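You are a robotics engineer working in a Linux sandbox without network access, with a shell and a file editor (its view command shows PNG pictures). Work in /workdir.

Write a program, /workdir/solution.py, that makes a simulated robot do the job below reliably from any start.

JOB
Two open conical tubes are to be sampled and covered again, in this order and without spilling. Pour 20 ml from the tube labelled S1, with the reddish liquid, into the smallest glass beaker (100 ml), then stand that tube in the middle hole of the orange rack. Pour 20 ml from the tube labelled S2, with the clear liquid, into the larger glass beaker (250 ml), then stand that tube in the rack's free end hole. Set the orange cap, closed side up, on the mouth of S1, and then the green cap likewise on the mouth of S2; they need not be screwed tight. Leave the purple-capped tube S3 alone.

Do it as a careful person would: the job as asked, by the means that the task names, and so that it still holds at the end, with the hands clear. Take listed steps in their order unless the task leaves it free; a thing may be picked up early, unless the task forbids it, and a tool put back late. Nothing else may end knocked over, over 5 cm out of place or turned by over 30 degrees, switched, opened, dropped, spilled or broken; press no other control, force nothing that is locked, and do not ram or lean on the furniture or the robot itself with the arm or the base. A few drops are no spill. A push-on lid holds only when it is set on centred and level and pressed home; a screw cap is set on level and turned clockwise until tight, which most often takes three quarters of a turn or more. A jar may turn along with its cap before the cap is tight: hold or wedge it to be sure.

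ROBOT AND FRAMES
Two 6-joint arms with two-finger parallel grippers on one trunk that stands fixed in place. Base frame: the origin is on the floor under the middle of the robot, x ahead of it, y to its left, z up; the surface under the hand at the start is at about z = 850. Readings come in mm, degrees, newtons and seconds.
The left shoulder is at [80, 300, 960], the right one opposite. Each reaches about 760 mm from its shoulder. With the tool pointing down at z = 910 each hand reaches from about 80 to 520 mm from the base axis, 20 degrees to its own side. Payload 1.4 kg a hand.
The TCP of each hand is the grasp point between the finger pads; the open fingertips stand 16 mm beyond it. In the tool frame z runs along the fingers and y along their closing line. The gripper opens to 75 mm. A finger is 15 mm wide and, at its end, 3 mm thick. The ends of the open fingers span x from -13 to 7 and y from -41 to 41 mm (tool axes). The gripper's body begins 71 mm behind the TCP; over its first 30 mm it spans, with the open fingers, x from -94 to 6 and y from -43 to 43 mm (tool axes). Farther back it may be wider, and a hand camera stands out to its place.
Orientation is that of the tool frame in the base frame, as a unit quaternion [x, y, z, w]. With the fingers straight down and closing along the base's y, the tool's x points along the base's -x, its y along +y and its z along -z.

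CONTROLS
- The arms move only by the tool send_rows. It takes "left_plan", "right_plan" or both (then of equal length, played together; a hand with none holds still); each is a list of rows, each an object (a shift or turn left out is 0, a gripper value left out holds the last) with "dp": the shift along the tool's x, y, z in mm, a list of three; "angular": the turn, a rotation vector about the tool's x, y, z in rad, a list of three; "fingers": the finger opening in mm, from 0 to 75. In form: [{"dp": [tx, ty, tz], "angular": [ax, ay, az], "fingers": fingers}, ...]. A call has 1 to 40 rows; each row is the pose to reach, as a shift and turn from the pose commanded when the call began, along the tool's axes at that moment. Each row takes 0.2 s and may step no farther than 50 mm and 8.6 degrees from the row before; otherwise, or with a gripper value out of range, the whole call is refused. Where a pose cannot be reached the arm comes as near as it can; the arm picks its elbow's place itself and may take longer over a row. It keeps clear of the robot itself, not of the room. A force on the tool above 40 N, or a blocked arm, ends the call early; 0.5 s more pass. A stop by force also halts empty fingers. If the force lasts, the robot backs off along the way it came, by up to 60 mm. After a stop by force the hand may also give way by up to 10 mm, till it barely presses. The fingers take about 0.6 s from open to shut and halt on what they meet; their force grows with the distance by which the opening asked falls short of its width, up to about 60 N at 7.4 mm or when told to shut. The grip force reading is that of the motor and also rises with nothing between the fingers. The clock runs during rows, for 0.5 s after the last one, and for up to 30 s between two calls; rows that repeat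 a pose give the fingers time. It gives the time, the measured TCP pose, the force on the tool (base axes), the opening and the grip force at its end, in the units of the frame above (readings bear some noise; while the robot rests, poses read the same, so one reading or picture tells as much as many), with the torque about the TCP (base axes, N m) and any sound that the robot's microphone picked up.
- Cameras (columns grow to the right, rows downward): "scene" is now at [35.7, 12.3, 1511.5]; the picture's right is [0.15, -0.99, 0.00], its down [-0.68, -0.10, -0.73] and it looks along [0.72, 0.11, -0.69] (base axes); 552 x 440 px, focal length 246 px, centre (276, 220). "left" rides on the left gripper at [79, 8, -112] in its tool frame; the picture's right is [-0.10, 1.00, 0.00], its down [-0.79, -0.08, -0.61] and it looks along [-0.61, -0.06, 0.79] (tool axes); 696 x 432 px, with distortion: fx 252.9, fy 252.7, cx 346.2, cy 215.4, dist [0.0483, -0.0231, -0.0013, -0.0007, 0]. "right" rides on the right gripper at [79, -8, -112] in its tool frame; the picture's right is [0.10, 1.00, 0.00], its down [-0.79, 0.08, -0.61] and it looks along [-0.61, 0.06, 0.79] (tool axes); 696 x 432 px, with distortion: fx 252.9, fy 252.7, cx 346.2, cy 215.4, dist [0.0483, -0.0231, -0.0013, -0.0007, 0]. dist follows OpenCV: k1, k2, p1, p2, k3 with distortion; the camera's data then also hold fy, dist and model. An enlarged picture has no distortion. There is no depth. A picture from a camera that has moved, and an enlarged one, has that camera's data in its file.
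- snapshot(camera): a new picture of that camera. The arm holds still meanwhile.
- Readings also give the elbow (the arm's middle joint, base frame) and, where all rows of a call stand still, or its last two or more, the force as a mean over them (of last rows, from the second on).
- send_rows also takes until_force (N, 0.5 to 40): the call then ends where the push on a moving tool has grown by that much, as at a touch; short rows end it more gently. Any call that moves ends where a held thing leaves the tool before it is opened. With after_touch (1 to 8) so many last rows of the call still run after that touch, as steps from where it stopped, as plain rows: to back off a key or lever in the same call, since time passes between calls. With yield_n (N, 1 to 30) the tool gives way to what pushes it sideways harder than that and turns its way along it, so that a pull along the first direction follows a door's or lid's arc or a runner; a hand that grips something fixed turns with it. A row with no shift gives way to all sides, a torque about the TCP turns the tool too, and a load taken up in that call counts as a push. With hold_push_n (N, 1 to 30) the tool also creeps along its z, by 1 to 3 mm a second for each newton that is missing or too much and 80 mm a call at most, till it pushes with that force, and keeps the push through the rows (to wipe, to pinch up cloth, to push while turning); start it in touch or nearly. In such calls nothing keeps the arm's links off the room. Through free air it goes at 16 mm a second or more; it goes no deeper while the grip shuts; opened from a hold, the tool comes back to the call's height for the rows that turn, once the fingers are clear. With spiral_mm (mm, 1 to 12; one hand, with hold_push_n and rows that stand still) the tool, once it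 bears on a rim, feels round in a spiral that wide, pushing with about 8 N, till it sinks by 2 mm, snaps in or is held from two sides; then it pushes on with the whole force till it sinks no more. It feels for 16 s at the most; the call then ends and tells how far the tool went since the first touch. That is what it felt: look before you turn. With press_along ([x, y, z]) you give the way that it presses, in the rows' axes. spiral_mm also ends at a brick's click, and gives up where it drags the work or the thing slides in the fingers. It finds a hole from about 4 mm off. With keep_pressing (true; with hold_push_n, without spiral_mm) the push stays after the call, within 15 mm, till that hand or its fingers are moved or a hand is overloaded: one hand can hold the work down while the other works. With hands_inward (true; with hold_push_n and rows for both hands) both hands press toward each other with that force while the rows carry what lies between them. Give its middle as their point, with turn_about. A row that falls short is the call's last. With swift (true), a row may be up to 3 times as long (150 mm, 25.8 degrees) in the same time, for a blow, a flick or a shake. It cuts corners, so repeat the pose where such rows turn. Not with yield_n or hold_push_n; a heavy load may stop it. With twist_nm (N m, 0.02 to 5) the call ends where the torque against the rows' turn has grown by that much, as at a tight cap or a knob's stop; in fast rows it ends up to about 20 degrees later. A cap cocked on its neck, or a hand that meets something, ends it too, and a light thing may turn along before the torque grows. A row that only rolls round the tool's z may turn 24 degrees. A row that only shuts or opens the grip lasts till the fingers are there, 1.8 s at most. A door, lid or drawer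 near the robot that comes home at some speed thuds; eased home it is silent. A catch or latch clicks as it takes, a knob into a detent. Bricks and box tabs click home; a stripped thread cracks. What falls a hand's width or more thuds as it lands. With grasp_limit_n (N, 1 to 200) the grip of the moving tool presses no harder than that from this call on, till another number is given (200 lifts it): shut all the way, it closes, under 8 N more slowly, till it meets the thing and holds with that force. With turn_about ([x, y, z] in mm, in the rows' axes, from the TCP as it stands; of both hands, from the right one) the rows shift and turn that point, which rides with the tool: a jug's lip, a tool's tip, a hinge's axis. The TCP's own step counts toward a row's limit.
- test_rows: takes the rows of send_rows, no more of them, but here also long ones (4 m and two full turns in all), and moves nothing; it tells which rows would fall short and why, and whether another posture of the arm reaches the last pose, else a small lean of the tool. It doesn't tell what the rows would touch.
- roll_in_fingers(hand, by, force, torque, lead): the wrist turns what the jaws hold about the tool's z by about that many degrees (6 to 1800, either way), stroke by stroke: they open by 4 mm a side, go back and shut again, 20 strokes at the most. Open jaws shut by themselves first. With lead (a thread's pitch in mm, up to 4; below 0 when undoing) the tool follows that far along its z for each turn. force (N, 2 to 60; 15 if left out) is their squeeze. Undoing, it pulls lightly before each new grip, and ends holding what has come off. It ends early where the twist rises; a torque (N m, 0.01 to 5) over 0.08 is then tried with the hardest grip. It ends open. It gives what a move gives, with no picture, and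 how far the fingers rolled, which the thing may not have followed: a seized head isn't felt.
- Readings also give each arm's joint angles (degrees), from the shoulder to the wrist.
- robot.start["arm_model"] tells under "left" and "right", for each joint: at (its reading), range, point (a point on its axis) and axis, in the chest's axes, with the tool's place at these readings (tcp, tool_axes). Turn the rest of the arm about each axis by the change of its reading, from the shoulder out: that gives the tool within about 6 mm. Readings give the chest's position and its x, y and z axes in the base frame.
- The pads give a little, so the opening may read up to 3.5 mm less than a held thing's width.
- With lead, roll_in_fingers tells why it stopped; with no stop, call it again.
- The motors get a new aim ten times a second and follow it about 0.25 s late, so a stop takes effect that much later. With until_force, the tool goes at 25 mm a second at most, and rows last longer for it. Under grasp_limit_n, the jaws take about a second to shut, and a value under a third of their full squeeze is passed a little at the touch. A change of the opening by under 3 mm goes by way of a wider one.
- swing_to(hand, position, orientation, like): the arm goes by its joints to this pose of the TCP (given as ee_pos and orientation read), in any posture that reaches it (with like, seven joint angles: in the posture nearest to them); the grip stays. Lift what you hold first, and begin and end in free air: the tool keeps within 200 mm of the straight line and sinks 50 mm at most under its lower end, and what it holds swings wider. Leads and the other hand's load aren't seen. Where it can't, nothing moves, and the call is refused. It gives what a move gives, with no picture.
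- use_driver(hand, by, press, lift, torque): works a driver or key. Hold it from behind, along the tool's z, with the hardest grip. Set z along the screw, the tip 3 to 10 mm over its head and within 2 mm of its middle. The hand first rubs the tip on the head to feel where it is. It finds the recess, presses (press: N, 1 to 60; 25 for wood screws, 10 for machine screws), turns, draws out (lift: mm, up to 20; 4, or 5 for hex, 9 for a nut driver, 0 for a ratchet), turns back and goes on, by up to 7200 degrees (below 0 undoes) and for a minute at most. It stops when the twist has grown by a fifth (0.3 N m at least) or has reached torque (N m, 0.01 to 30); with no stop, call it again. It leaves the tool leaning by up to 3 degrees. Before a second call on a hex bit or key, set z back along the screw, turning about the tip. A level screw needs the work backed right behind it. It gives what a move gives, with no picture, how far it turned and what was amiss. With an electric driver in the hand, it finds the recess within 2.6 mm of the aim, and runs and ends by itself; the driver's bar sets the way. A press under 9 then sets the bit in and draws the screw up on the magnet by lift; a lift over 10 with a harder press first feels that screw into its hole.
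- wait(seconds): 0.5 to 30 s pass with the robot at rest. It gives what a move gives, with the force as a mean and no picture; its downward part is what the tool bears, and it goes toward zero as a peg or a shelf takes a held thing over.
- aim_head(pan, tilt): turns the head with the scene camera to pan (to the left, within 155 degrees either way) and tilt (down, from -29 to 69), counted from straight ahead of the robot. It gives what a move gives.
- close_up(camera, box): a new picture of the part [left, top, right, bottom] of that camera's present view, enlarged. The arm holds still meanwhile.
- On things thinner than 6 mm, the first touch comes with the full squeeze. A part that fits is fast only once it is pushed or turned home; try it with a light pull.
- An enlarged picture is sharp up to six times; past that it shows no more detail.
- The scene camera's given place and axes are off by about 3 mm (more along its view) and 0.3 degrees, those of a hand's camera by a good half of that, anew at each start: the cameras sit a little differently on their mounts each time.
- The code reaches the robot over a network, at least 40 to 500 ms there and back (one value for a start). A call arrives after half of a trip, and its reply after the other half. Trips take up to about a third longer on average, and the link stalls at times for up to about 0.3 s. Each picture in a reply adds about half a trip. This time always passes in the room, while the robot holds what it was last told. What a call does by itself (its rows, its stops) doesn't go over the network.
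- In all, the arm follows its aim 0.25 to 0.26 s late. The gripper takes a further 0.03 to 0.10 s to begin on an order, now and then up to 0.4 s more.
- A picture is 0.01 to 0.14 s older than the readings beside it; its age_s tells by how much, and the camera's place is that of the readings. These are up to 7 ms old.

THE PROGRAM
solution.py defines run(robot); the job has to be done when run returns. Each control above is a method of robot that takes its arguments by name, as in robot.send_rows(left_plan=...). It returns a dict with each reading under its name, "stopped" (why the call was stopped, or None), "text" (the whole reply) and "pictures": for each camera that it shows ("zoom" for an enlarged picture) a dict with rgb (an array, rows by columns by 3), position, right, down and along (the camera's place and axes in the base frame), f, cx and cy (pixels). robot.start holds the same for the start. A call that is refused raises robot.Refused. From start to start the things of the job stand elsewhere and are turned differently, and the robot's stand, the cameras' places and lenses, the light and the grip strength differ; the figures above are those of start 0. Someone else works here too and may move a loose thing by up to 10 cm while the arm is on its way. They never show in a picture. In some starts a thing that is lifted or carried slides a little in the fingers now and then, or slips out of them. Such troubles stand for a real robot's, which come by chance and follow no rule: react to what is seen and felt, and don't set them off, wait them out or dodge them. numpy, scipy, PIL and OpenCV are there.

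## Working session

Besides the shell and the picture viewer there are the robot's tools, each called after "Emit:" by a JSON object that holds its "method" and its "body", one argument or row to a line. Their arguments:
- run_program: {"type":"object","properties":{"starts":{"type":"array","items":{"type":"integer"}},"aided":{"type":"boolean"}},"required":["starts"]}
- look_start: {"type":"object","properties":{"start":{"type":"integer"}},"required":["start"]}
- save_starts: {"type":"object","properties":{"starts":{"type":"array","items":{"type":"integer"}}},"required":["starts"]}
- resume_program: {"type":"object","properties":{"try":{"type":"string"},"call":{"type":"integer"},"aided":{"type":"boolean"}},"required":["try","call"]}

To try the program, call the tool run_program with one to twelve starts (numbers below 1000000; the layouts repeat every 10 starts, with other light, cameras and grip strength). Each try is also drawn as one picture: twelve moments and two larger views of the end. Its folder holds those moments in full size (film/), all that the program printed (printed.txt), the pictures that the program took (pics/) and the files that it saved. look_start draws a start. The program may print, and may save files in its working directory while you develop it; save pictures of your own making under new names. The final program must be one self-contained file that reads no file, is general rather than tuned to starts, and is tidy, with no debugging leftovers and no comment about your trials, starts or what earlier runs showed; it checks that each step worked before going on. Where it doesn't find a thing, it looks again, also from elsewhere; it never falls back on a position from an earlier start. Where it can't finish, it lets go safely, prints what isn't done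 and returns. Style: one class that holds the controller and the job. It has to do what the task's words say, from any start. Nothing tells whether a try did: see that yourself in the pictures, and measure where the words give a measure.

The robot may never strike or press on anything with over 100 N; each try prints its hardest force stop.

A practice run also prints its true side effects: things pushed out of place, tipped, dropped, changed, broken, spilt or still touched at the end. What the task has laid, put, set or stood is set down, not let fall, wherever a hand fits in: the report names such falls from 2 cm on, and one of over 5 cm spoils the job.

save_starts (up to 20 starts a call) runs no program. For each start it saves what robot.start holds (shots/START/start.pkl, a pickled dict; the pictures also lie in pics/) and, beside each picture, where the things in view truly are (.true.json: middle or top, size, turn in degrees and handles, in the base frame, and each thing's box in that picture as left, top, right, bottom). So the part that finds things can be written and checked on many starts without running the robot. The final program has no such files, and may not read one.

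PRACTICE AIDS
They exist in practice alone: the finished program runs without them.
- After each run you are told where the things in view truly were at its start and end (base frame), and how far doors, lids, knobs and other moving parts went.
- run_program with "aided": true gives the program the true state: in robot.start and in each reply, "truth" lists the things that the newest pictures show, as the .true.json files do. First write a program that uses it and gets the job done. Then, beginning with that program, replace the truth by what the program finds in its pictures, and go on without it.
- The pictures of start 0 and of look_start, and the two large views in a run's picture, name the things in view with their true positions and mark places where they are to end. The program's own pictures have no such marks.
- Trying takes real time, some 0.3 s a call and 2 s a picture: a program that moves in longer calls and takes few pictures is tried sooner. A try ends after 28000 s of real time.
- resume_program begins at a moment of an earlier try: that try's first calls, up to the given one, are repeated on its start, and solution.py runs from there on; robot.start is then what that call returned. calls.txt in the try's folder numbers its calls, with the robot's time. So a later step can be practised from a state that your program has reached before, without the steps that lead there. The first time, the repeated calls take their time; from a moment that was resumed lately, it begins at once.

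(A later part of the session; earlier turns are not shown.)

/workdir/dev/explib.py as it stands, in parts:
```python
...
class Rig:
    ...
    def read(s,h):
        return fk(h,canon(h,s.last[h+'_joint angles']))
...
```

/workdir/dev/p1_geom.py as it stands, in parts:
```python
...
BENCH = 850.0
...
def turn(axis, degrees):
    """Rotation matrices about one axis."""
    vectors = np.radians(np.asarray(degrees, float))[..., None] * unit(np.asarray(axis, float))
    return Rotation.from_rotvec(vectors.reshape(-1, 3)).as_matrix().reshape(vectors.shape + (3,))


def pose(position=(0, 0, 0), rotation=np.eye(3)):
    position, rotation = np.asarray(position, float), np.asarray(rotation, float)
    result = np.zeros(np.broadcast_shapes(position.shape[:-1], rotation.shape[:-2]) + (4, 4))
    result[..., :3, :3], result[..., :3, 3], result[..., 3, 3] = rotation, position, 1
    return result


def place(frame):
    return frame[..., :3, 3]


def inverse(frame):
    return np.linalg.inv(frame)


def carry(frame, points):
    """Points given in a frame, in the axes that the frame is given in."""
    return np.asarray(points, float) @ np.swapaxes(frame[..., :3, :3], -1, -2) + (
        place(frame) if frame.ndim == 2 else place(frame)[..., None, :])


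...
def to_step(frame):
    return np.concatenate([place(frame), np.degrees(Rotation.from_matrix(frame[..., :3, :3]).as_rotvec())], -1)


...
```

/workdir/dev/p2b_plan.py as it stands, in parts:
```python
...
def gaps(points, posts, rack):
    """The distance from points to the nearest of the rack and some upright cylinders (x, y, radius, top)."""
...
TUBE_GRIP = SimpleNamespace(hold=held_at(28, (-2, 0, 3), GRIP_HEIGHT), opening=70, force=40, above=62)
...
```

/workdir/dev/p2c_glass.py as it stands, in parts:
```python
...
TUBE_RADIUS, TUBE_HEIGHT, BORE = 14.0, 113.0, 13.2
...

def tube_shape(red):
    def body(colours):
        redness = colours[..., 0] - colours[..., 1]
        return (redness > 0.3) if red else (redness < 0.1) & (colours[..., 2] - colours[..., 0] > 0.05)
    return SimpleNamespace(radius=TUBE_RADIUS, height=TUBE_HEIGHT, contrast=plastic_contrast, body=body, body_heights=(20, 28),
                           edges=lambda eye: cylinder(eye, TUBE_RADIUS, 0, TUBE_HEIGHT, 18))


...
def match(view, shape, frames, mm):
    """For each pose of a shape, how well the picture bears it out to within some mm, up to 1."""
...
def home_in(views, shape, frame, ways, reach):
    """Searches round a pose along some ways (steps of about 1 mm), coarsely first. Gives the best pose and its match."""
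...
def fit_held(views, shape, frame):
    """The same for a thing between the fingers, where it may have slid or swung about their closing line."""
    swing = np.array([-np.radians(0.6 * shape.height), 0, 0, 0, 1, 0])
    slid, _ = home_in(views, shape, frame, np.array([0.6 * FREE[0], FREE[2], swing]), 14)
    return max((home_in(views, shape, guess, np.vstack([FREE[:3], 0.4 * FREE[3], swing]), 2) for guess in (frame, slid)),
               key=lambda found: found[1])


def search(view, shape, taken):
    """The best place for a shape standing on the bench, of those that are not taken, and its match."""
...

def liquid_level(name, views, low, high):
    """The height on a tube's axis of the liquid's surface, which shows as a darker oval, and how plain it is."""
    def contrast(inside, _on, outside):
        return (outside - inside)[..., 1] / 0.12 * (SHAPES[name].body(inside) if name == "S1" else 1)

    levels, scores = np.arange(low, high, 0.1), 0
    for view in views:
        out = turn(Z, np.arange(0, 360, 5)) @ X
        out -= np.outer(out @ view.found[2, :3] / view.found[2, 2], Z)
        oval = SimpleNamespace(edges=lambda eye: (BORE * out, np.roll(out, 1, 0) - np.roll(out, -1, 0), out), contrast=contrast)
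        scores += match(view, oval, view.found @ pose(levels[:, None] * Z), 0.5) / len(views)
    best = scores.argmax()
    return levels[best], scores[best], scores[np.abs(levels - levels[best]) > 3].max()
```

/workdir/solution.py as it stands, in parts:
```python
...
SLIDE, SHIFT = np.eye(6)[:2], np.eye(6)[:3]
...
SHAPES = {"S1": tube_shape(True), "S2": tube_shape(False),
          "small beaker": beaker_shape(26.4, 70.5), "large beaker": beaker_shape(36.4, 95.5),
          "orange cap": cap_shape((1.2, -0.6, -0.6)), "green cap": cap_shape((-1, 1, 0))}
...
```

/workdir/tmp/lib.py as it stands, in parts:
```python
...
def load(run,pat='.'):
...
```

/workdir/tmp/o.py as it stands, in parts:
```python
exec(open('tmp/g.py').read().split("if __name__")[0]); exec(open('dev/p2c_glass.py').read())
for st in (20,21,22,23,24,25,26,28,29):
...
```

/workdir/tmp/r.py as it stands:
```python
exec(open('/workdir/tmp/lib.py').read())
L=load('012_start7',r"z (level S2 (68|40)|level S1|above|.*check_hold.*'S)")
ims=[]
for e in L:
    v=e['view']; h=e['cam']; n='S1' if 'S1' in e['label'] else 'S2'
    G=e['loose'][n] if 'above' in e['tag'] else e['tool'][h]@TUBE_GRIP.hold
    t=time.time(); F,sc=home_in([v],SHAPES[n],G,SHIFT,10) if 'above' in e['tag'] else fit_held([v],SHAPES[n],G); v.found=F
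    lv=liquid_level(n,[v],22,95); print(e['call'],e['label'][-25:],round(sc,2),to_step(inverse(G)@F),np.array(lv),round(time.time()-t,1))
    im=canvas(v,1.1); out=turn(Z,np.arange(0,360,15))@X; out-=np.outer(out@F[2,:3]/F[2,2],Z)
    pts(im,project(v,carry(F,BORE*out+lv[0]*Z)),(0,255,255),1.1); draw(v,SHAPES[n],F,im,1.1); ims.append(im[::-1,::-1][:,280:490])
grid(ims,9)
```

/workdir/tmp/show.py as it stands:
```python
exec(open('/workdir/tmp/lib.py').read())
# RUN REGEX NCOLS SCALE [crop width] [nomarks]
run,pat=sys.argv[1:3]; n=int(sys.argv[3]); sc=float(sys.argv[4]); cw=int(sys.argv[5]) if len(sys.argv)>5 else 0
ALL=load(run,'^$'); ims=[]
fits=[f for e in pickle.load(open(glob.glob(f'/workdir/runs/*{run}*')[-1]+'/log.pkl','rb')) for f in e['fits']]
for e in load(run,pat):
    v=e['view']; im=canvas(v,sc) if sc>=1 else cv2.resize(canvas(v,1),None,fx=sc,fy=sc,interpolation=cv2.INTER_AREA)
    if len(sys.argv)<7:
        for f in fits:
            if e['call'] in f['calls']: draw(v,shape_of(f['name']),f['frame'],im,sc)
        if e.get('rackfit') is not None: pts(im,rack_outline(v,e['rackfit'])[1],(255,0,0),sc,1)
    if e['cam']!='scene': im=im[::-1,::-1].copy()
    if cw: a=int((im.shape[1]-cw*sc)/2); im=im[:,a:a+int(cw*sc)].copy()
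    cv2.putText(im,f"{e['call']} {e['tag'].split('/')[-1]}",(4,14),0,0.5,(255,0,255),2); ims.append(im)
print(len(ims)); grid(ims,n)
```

View /workdir/tmp/m.png

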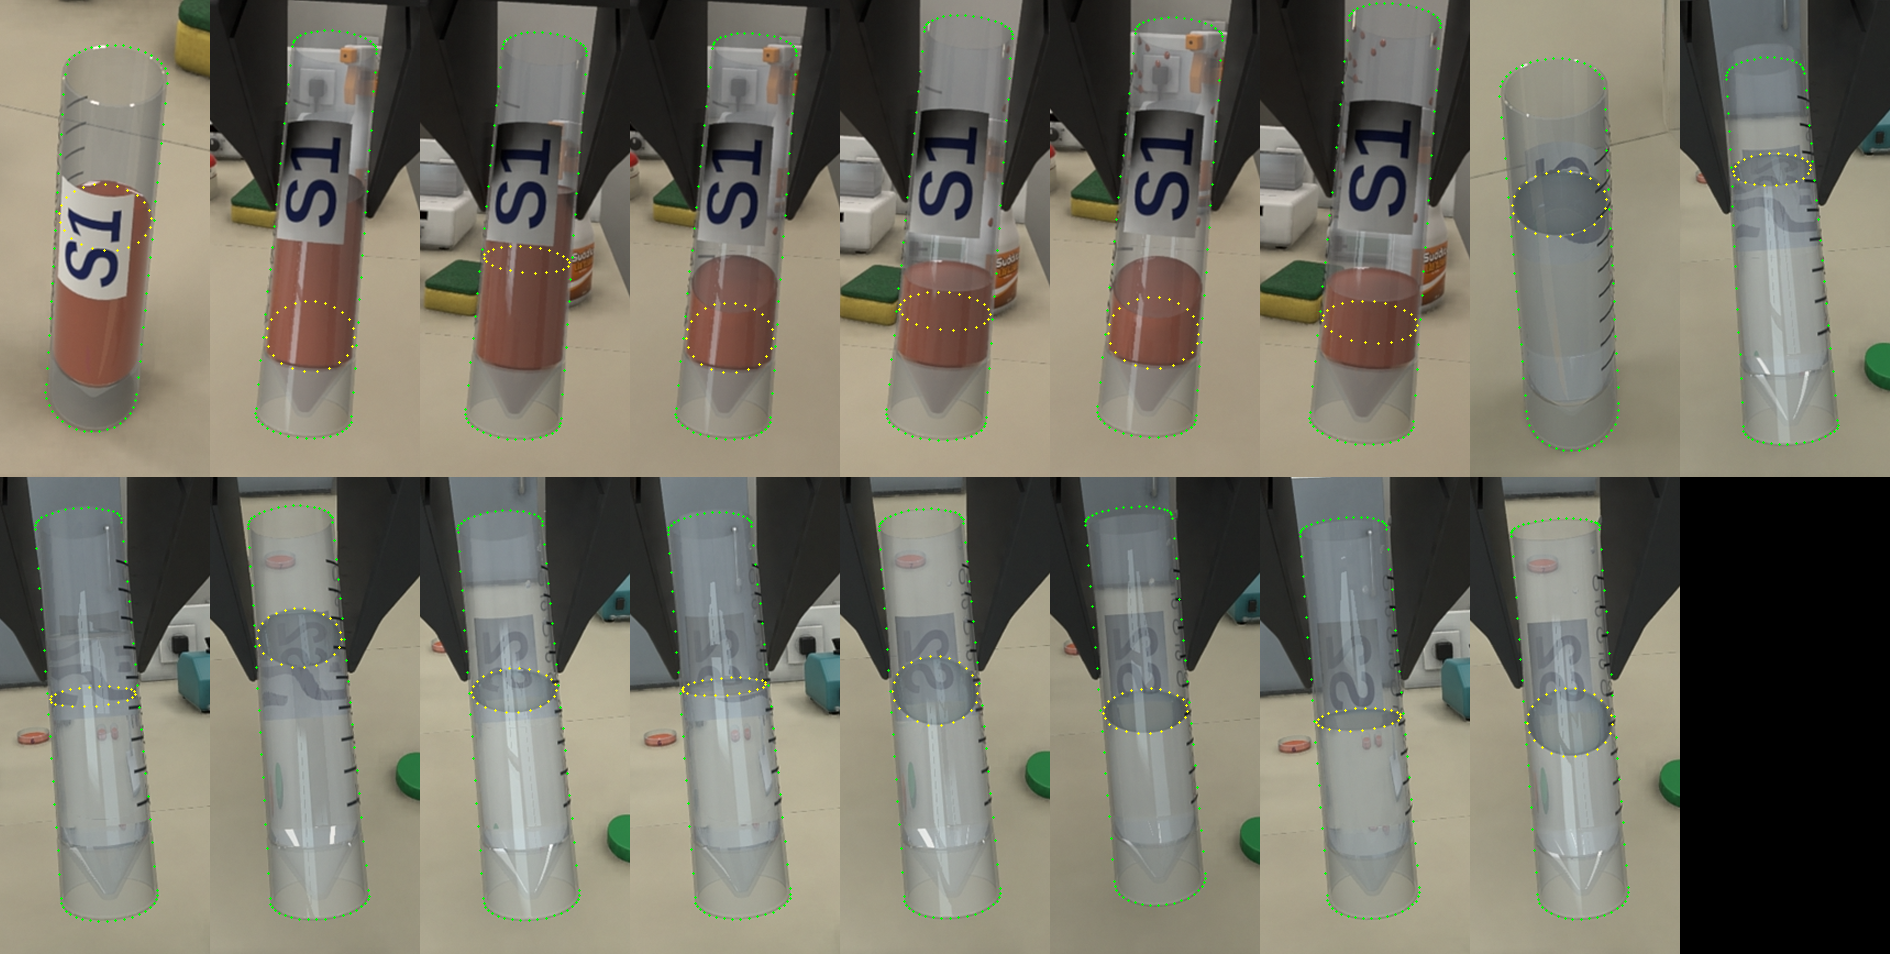

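```bash
cd /workdir && python3 - <<'E'
s=open('dev/p2c_glass.py').read()
a=s.index('def liquid_level')
s=s[:a]+'''def liquid_level(views, red, low, high):
    """The height on a tube's axis of the liquid's surface, and how plain it is. Each view has the tube's pose as found.

    The edge of the surface is an oval: in clear liquid it is darker within, in red liquid it is redder below.
    """
    def contrast(inside, _on, outside):
        if red:
            return (np.maximum(redness(inside), 0.05) - np.maximum(redness(outside), 0.05)) / 0.12
        return (outside - inside)[..., 1] / 0.12

    levels, scores = np.arange(low, high, 0.1), 0
    for view in views:
        out = turn(Z, np.arange(0, 360, 5)) @ X
        out -= np.outer(out @ view.found[2, :3] / view.found[2, 2], Z)
        edges = BORE * out, np.roll(out, 1, 0) - np.roll(out, -1, 0), 0 * out + Z if red else out
        oval = SimpleNamespace(edges=lambda _eye: edges, contrast=contrast)
        scores += match(view, oval, view.found @ pose(levels[:, None] * Z), 0.5) / len(views)
    best = scores.argmax()
    return levels[best], scores[best], scores[np.abs(levels - levels[best]) > 3].max()
'''
s=s.replace('''def tube_shape(red):
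    def body(colours):
        redness = colours[..., 0] - colours[..., 1]
        return (redness > 0.3) if red else (redness < 0.1) & (colours[..., 2] - colours[..., 0] > 0.05)
''','''def redness(colours):
    return colours[..., 0] - colours[..., 1]


def tube_shape(red):
    def body(colours):
        return redness(colours) > 0.3 if red else (redness(colours) < 0.1) & (colours[..., 2] - colours[..., 0] > 0.05)
''')
open('dev/p2c_glass.py','w').write(s)
E
sed -i "s/liquid_level(n,\[v\],22,95)/liquid_level([v],n=='S1',22,95)/" tmp/r.py; python3 tmp/r.py | head -8; cat tmp/o.py; python3 - <<'E'
exec(open('/workdir/tmp/lib.py').read())
L=pickle.load(open('/workdir/runs/010_start20/log.pkl','rb'))
for e in L: print({k:(v if isinstance(v,(str,int)) else type(v).__name__) for k,v in e.items()})
E
```

```text
63 63 right z above S1 [] 0.75 [-1.09 -1.15  0.31  0.    0.    0.  ] [66.2   0.31  0.3 ] 0.1
85 ck_hold/check_hold ['S1'] 0.68 [-0.05  0.41  0.09 -0.1  -0.69  0.01] [42.2   0.28  0.22] 0.4
87 ight z level S1 40 ['S1'] 0.65 [ 0.47  0.53  0.02 -0.02 -1.18 -0.  ] [46.1   0.29  0.26] 0.3
105 ck_hold/check_hold ['S1'] 0.66 [ 1.33  0.68 -0.11  0.06 -1.59  0.  ] [38.    0.5   0.12] 0.4
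107 ight z level S1 40 ['S1'] 0.64 [ 1.37  0.59 -0.1  -0.11 -1.62 -0.  ] [38.2   0.59  0.21] 0.4
152 ck_hold/check_hold ['S1'] 0.64 [ 2.6   0.58 -0.03 -0.05 -1.33 -0.  ] [35.2   0.55  0.12] 0.4
154 ight z level S1 40 ['S1'] 0.64 [ 2.38  0.57 -0.   -0.17 -1.16 -0.  ] [35.3   0.6   0.21] 0.4
230 230 left z above S2 [] 0.75 [-4.43  4.48 -1.61  0.    0.    0.  ] [75.7   0.64  0.24] 0.1
exec(open('tmp/g.py').read().split("if __name__")[0]); exec(open('dev/p2c_glass.py').read())
for st in (20,21,22,23,24,25,26,28,29):
    L=load(f'010_start{st}'); j=SimpleNamespace(); truth_things(j,L[0]['truth']); t=time.time()
    for e in L: e['view'].blurs={}
    V=[e['view'] for e in L if e['tag']=='survey']; s=f'{st}'
    for n,sh in SHAPES.items():
        if n=='purple cap': continue
        tr=place(j.things[n.replace(' cap','')].frame)
        rk=lambda p:(np.abs((p-place(j.rack))[:,:2])<[36+sh.radius,110+sh.radius]).all(1)
        F,sc=max((search(v,sh,(330,-400),(780,400),rk) for v in V),key=lambda f:f[1])
        F2,sc2=max((search(v,sh,(330,-400),(780,400),lambda p:rk(p)|(np.linalg.norm(p-tr,axis=1)<25)) for v in V),key=lambda f:f[1])
        s+=f' | {n[:5]} {sc:.2f}/{sc2:.2f} {(place(F)-tr)[:2].round(1)}'
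    print(s,round(time.time()-t))
{'tag': 'scene', 'view': 'SimpleNamespace', 'tool': 'dict', 'time': 'float', 'truth': 'list', 'q': 'dict', 'width': 'dict'}
{'tag': 'survey', 'view': 'SimpleNamespace', 'tool': 'dict', 'time': 'float', 'truth': 'list', 'q': 'dict', 'width': 'dict'}
{'tag': 'survey', 'view': 'SimpleNamespace', 'tool': 'dict', 'time': 'float', 'truth': 'list', 'q': 'dict', 'width': 'dict'}
{'tag': 'survey', 'view': 'SimpleNamespace', 'tool': 'dict', 'time': 'float', 'truth': 'list', 'q': 'dict', 'width': 'dict'}
{'tag': 'see S1', 'view': 'SimpleNamespace', 'tool': 'dict', 'time': 'float', 'truth': 'list', 'q': 'dict', 'width': 'dict'}
{'tag': 'see S2', 'view': 'SimpleNamespace', 'tool': 'dict', 'time': 'float', 'truth': 'list', 'q': 'dict', 'width': 'dict'}
{'tag': 'see small beaker', 'view': 'SimpleNamespace', 'tool': 'dict', 'time': 'float', 'truth': 'list', 'q': 'dict', 'width': 'dict'}
{'tag': 'see large beaker', 'view': 'SimpleNamespace', 'tool': 'dict', 'time': 'float', 'truth': 'list', 'q': 'dict', 'width': 'dict'}
```

```bash
cd /workdir && cat > tmp/o.py <<'E'
exec(open('/workdir/tmp/lib.py').read())
for st in (20,21,22,23,24,25,26,28,29):
    L=load(f'010_start{st}'); T=L[0]['truth']; t=time.time()
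    for e in L: e['view'].blurs={}
    rk=[x for x in T if x['name']=='tube rack'][0]['centre']; rack=pose((*rk[:2],BENCH))
    tubes=sorted([x['centre'] for x in T if x['name']=='sample tube' and x['centre'][2]<908],key=lambda c:c[1])
    bk=sorted([x['centre'] for x in T if x['name']=='beaker'],key=lambda c:c[2]); cp=sorted([x['centre'] for x in T if x['name']=='tube cap' and x['centre'][2]<900],key=lambda c:c[1])
    TR=dict(zip(SHAPES,tubes+bk+cp))
    V=[e['view'] for e in L if e['tag']=='survey']; s=f'{st}'
    for n,sh in SHAPES.items():
        tr=np.array([*TR[n][:2],BENCH])
        tk=lambda p:gaps(p+Z,[],rack)<sh.radius-6
        F,sc=max((search(v,sh,tk) for v in V),key=lambda f:f[1])
        F2,sc2=max((search(v,sh,lambda p:tk(p)|(np.linalg.norm(p-tr,axis=1)<25)) for v in V),key=lambda f:f[1])
        s+=f' | {n[:3]} {sc:.2f}/{sc2:.2f} {np.linalg.norm((place(F)-tr)[:2]):.0f}'
        if n in('S1','S2'):
            v=[e['view'] for e in L if e['tag']=='see '+n][0]; v.found,k=home_in([v],sh,F,SLIDE,12); s+=f' {k:.2f} {np.array(liquid_level([v],n=="S1",55,100))}'
    print(s,round(time.time()-t))
E
python3 tmp/o.py
```

```text
20 | S1 0.87/0.41 1 0.85 [64.8   0.35  0.1 ] | S2 0.92/0.59 0 0.90 [75.6   0.7   0.53] | sma 0.83/0.30 2 | lar 0.90/0.15 1 | ora 0.88/0.28 0 | gre 0.75/0.22 1 8
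21 | S1 0.69/0.50 4 0.85 [66.3   0.34  0.19] | S2 0.91/0.58 3 0.90 [76.2   0.81  0.35] | sma 0.88/0.36 2 | lar 0.89/0.14 2 | ora 0.85/0.24 3 | gre 0.68/0.24 3 8
22 | S1 0.88/0.44 3 0.86 [66.3   0.32  0.13] | S2 0.92/0.45 1 0.90 [75.4   0.74  0.45] | sma 0.80/0.33 4 | lar 0.87/0.17 2 | ora 0.86/0.44 1 | gre 0.69/0.12 1 7
23 | S1 0.87/0.35 6 0.84 [66.1   0.37  0.13] | S2 0.91/0.57 4 0.90 [76.6   0.82  0.36] | sma 0.78/0.19 4 | lar 0.88/0.19 4 | ora 0.86/0.28 5 | gre 0.69/0.22 5 8
24 | S1 0.84/0.69 12 0.86 [67.1   0.39  0.17] | S2 0.92/0.65 9 0.88 [74.6   0.73  0.49] | sma 0.84/0.42 8 | lar 0.83/0.11 8 | ora 0.88/0.39 9 | gre 0.75/0.23 9 8
25 | S1 0.90/0.46 2 0.89 [65.9   0.31  0.15] | S2 0.85/0.63 3 0.84 [74.8   0.71  0.47] | sma 0.81/0.20 3 | lar 0.87/0.15 2 | ora 0.88/0.25 2 | gre 0.74/0.25 2 8
26 | S1 0.77/0.49 4 0.89 [66.2   0.38  0.23] | S2 0.90/0.63 4 0.89 [75.3   0.64  0.56] | sma 0.78/0.40 4 | lar 0.81/0.19 3 | ora 0.89/0.25 4 | gre 0.75/0.26 4 7
28 | S1 0.73/0.54 6 0.71 [65.3   0.43  0.13] | S2 0.90/0.51 6 0.88 [76.3   0.81  0.36] | sma 0.90/0.40 7 | lar 0.93/0.16 6 | ora 0.89/0.25 6 | gre 0.76/0.26 6 8
29 | S1 0.86/0.40 2 0.85 [66.1   0.3   0.14] | S2 0.91/0.63 4 0.88 [76.2   0.89  0.34] | sma 0.84/0.41 2 | lar 0.85/0.12 3 | ora 0.86/0.25 4 | gre 0.70/0.23 4 8
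```

```bash
cd /workdir && cat > tmp/t.py <<'E'
exec(open('/workdir/tmp/lib.py').read())
for e in load('012_start7',r"(left|right) z .*(close_in/spot|pour/spot)"):
    v=e['view']; f=e['fits'][0]; n=f['name']; sh=SHAPES[n]; h=e['cam']
    T=e['tool'][h]; G=pose(place(f['guess']),turn(Z,np.degrees(np.arctan2(T[1,2],T[0,2]))))
    ways=SLIDE if 'beaker' in n else SHIFT
    F,sc=home_in([v],sh,G,ways,10)
    tr=min((t for t in e['truth'] if 'centre' in t),key=lambda t:np.linalg.norm(t['centre']-carry(F,sh.height/2*Z)))
    fake=[home_in([v],sh,F@pose(d),ways,10)[1] for d in ((30,0,0),(-30,0,0),(0,30,0),(0,-30,0),(20,20,0),(20,-20,0),(60,0,0))]
    print(e['call'],n,round(sc,2),carry(F,sh.height/2*Z)-tr['centre'],'fake',np.array(fake))
E
python3 tmp/t.py
```

```text
67 S1 0.5 [-1.28 -1.13  7.84] fake [0.49 0.37 0.36 0.29 0.37 0.31 0.68]
70 S1 0.54 [ 1.47 -0.09 12.79] fake [0.54 0.4  0.27 0.26 0.27 0.26 0.53]
72 S1 0.69 [-4.23 -1.01 -0.28] fake [0.57 0.41 0.31 0.26 0.31 0.22 0.47]
97 small beaker 0.6 [-3.72 -1.64 -0.75] fake [-0.06 -0.02 -0.03 -0.03 -0.08  0.01 -0.12]
125 small beaker 0.39 [-3.9  -4.39 -0.75] fake [-0.08 -0.01 -0.04 -0.04 -0.08 -0.05 -0.04]
144 small beaker 0.43 [-3.69 -4.43 -0.75] fake [-0.09 -0.02 -0.04 -0.08 -0.1  -0.06 -0.07]
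236 S2 0.53 [-1.61 -1.43 -2.63] fake [0.47 0.39 0.25 0.33 0.25 0.32 0.53]
240 S2 0.51 [-3.33 -3.37 -0.02] fake [0.43 0.33 0.25 0.23 0.26 0.23 0.42]
246 S2 0.62 [-7.35 -2.55 -1.17] fake [0.43 0.36 0.27 0.22 0.24 0.24 0.35]
278 large beaker 0.41 [-7.02  3.42 -0.25] fake [-0.06 -0.04 -0.01 -0.08 -0.04 -0.05 -0.09]
305 large beaker 0.45 [-6.09  2.22 -0.25] fake [-0.06 -0.01 -0.04 -0.08 -0.04 -0.05 -0.06]
399 orange cap 0.83 [-5.33 -3.08 -1.55] fake [0.34 0.29 0.03 0.04 0.08 0.15 0.02]
405 orange cap 0.82 [-5.31 -2.39 -1.35] fake [0.34 0.31 0.04 0.04 0.09 0.12 0.05]
413 orange cap 0.78 [-5.2  -1.83 -1.29] fake [0.34 0.32 0.06 0.05 0.11 0.12 0.09]
427 orange cap 0.82 [-5.4  -2.35 -1.55] fake [0.33 0.28 0.04 0.04 0.07 0.12 0.03]
429 orange cap 0.82 [-4.96 -1.35 -1.61] fake [0.34 0.31 0.04 0.04 0.09 0.14 0.05]
437 orange cap 0.79 [-5.1  -1.37 -1.4 ] fake [0.33 0.32 0.05 0.05 0.09 0.11 0.08]
522 green cap 0.77 [-7.1  -2.71 -1.71] fake [0.33 0.25 0.03 0.03 0.06 0.1  0.02]
528 green cap 0.77 [-6.78 -2.27 -1.76] fake [0.34 0.25 0.04 0.03 0.08 0.1  0.02]
532 green cap 0.72 [-6.87 -3.68 -1.45] fake [0.33 0.24 0.04 0.04 0.1  0.14 0.03]
```

```bash
cd /workdir && python3 tmp/show.py 012_start7 "^(67|70|72|236|240|246) " 3 0.8
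```

```text
6
```

View /workdir/tmp/m.png

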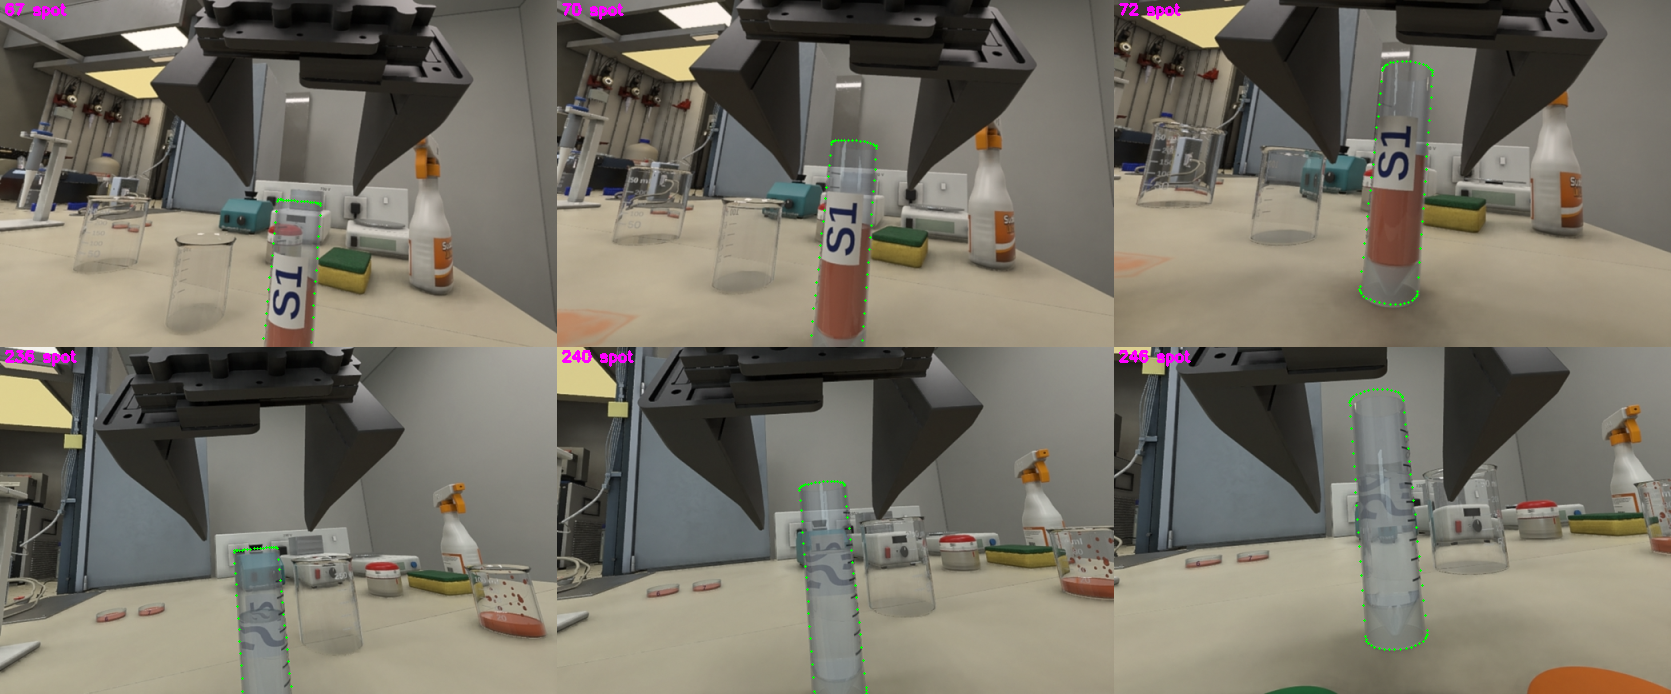

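```bash
cd /workdir && cat > tmp/t.py <<'E'
exec(open('/workdir/tmp/lib.py').read())
for e in load('012_start7',r"(right z .*'S1'|left z .*'S2')"):
    v=e['view']; h=e['cam']; n=e['load'][h]; sh=SHAPES[n]
    if 'rack_views' in e['tag']: continue
    G=e['tool'][h]@TUBE_GRIP.hold; F,sc=fit_held([v],sh,G); D=inverse(G)@F
    print(e['call'],round(e['time']),e['tag'][-14:],n,round(sc,2),carry(D,72*Z)-72*Z,to_step(D)[3:5])
E
python3 tmp/t.py; sed -n 250,320p runs/012_start7/calls.txt | cut -c1-150 | grep -v "close_up\|snapshot" | head -40
```

```text
85 109 old/check_hold S1 0.68 [-0.91  0.53  0.08] [-0.1  -0.69]
87 112 level S1 40 S1 0.65 [-1.02  0.55  0.01] [-0.02 -1.18]
97 125 ense/pour/spot S1 0.48 [3.77 1.31 1.58] [ 0.38 -5.03]
101 138 tipped S1 0.75 [-1.37  0.47  0.42] [ 0.04 -0.98]
105 147 old/check_hold S1 0.66 [-0.67  0.6  -0.14] [ 0.06 -1.59]
107 150 level S1 40 S1 0.64 [-0.66  0.72 -0.13] [-0.11 -1.62]
125 171 ense/pour/spot S1 0.47 [-1.47  0.48 -0.28] [ 0.21 -1.2 ]
144 197 ense/pour/spot S1 0.46 [-0.14  0.56  0.01] [ 0.06 -0.81]
148 207 tipped S1 0.75 [-0.    0.55 -0.15] [ 0.01 -2.11]
152 217 old/check_hold S1 0.64 [ 0.94  0.64 -0.05] [-0.05 -1.33]
154 220 level S1 40 S1 0.64 [ 0.91  0.79 -0.02] [-0.17 -1.16]
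259 340 old/check_hold S2 0.55 [ 8.24 -0.67 -5.48] [1.15 4.65]
261 343 level S2 28 S2 0.57 [-0.12  0.59 -3.83] [-0.04 -1.13]
263 345 level S2 40 S2 0.6 [ 1.    0.51 -4.92] [ 0.04 -2.31]
265 348 level S2 68 S2 0.69 [ 1.79 -0.01 -3.63] [0.58 1.32]
278 362 ense/pour/spot S2 0.63 [ 3.03 -0.07 -4.79] [-0.03 -0.46]
282 374 tipped S2 0.56 [ 2.57 -0.17 -4.99] [-0.13 -1.25]
286 383 old/check_hold S2 0.53 [ 2.92 -0.12 -4.97] [ 0.04 -0.83]
288 387 level S2 28 S2 0.6 [ 2.74 -0.51 -5.18] [ 0.38 -0.97]
290 389 level S2 40 S2 0.6 [ 4.14  0.06 -5.53] [-0.25 -0.4 ]
292 391 level S2 68 S2 0.66 [ 2.83 -0.22 -4.95] [ 0.1 -0.9]
305 406 ense/pour/spot S2 0.51 [ 8.83 -0.2  -3.62] [-0.89 -7.09]
309 416 tipped S2 0.57 [ 3.77  0.07 -5.32] [-0.17 -3.31]
313 425 old/check_hold S2 0.5 [ 3.15  0.35 -4.2 ] [-0.44 -6.92]
315 428 level S2 28 S2 0.58 [ 3.75 -0.16 -6.13] [-0.07 -9.44]
317 431 level S2 40 S2 0.59 [ 5.45  0.   -4.7 ] [-0.14 -5.52]
319 433 level S2 68 S2 0.61 [ 4.74 -0.36 -5.38] [ 0.12 -7.51]
250 324.6 s send_rows
251 325.6 s send_rows
252 326.7 s send_rows
253 329.4 s send_rows
254 330.9 s send_rows
255 332.9 s send_rows
256 336.6 s send_rows
257 339.9 s send_rows
260 343.1 s send_rows
262 345.1 s send_rows
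264 347.7 s send_rows
266 349.6 s send_rows
276 358.4 s send_rows
277 362.3 s send_rows
279 365.1 s send_rows
280 371.1 s send_rows
281 373.8 s wait
283 379.1 s send_rows
284 383.4 s send_rows
287 386.6 s send_rows
289 388.8 s send_rows
291 391.3 s send_rows
293 393.3 s send_rows
303 402.2 s send_rows
304 406.1 s send_rows
306 409.6 s send_rows
307 412.9 s send_rows
308 415.6 s wait
310 420.9 s send_rows
311 425.3 s send_rows
314 428.4 s send_rows
316 430.6 s send_rows
318 433.1 s send_rows
320 435.1 s send_rows
```

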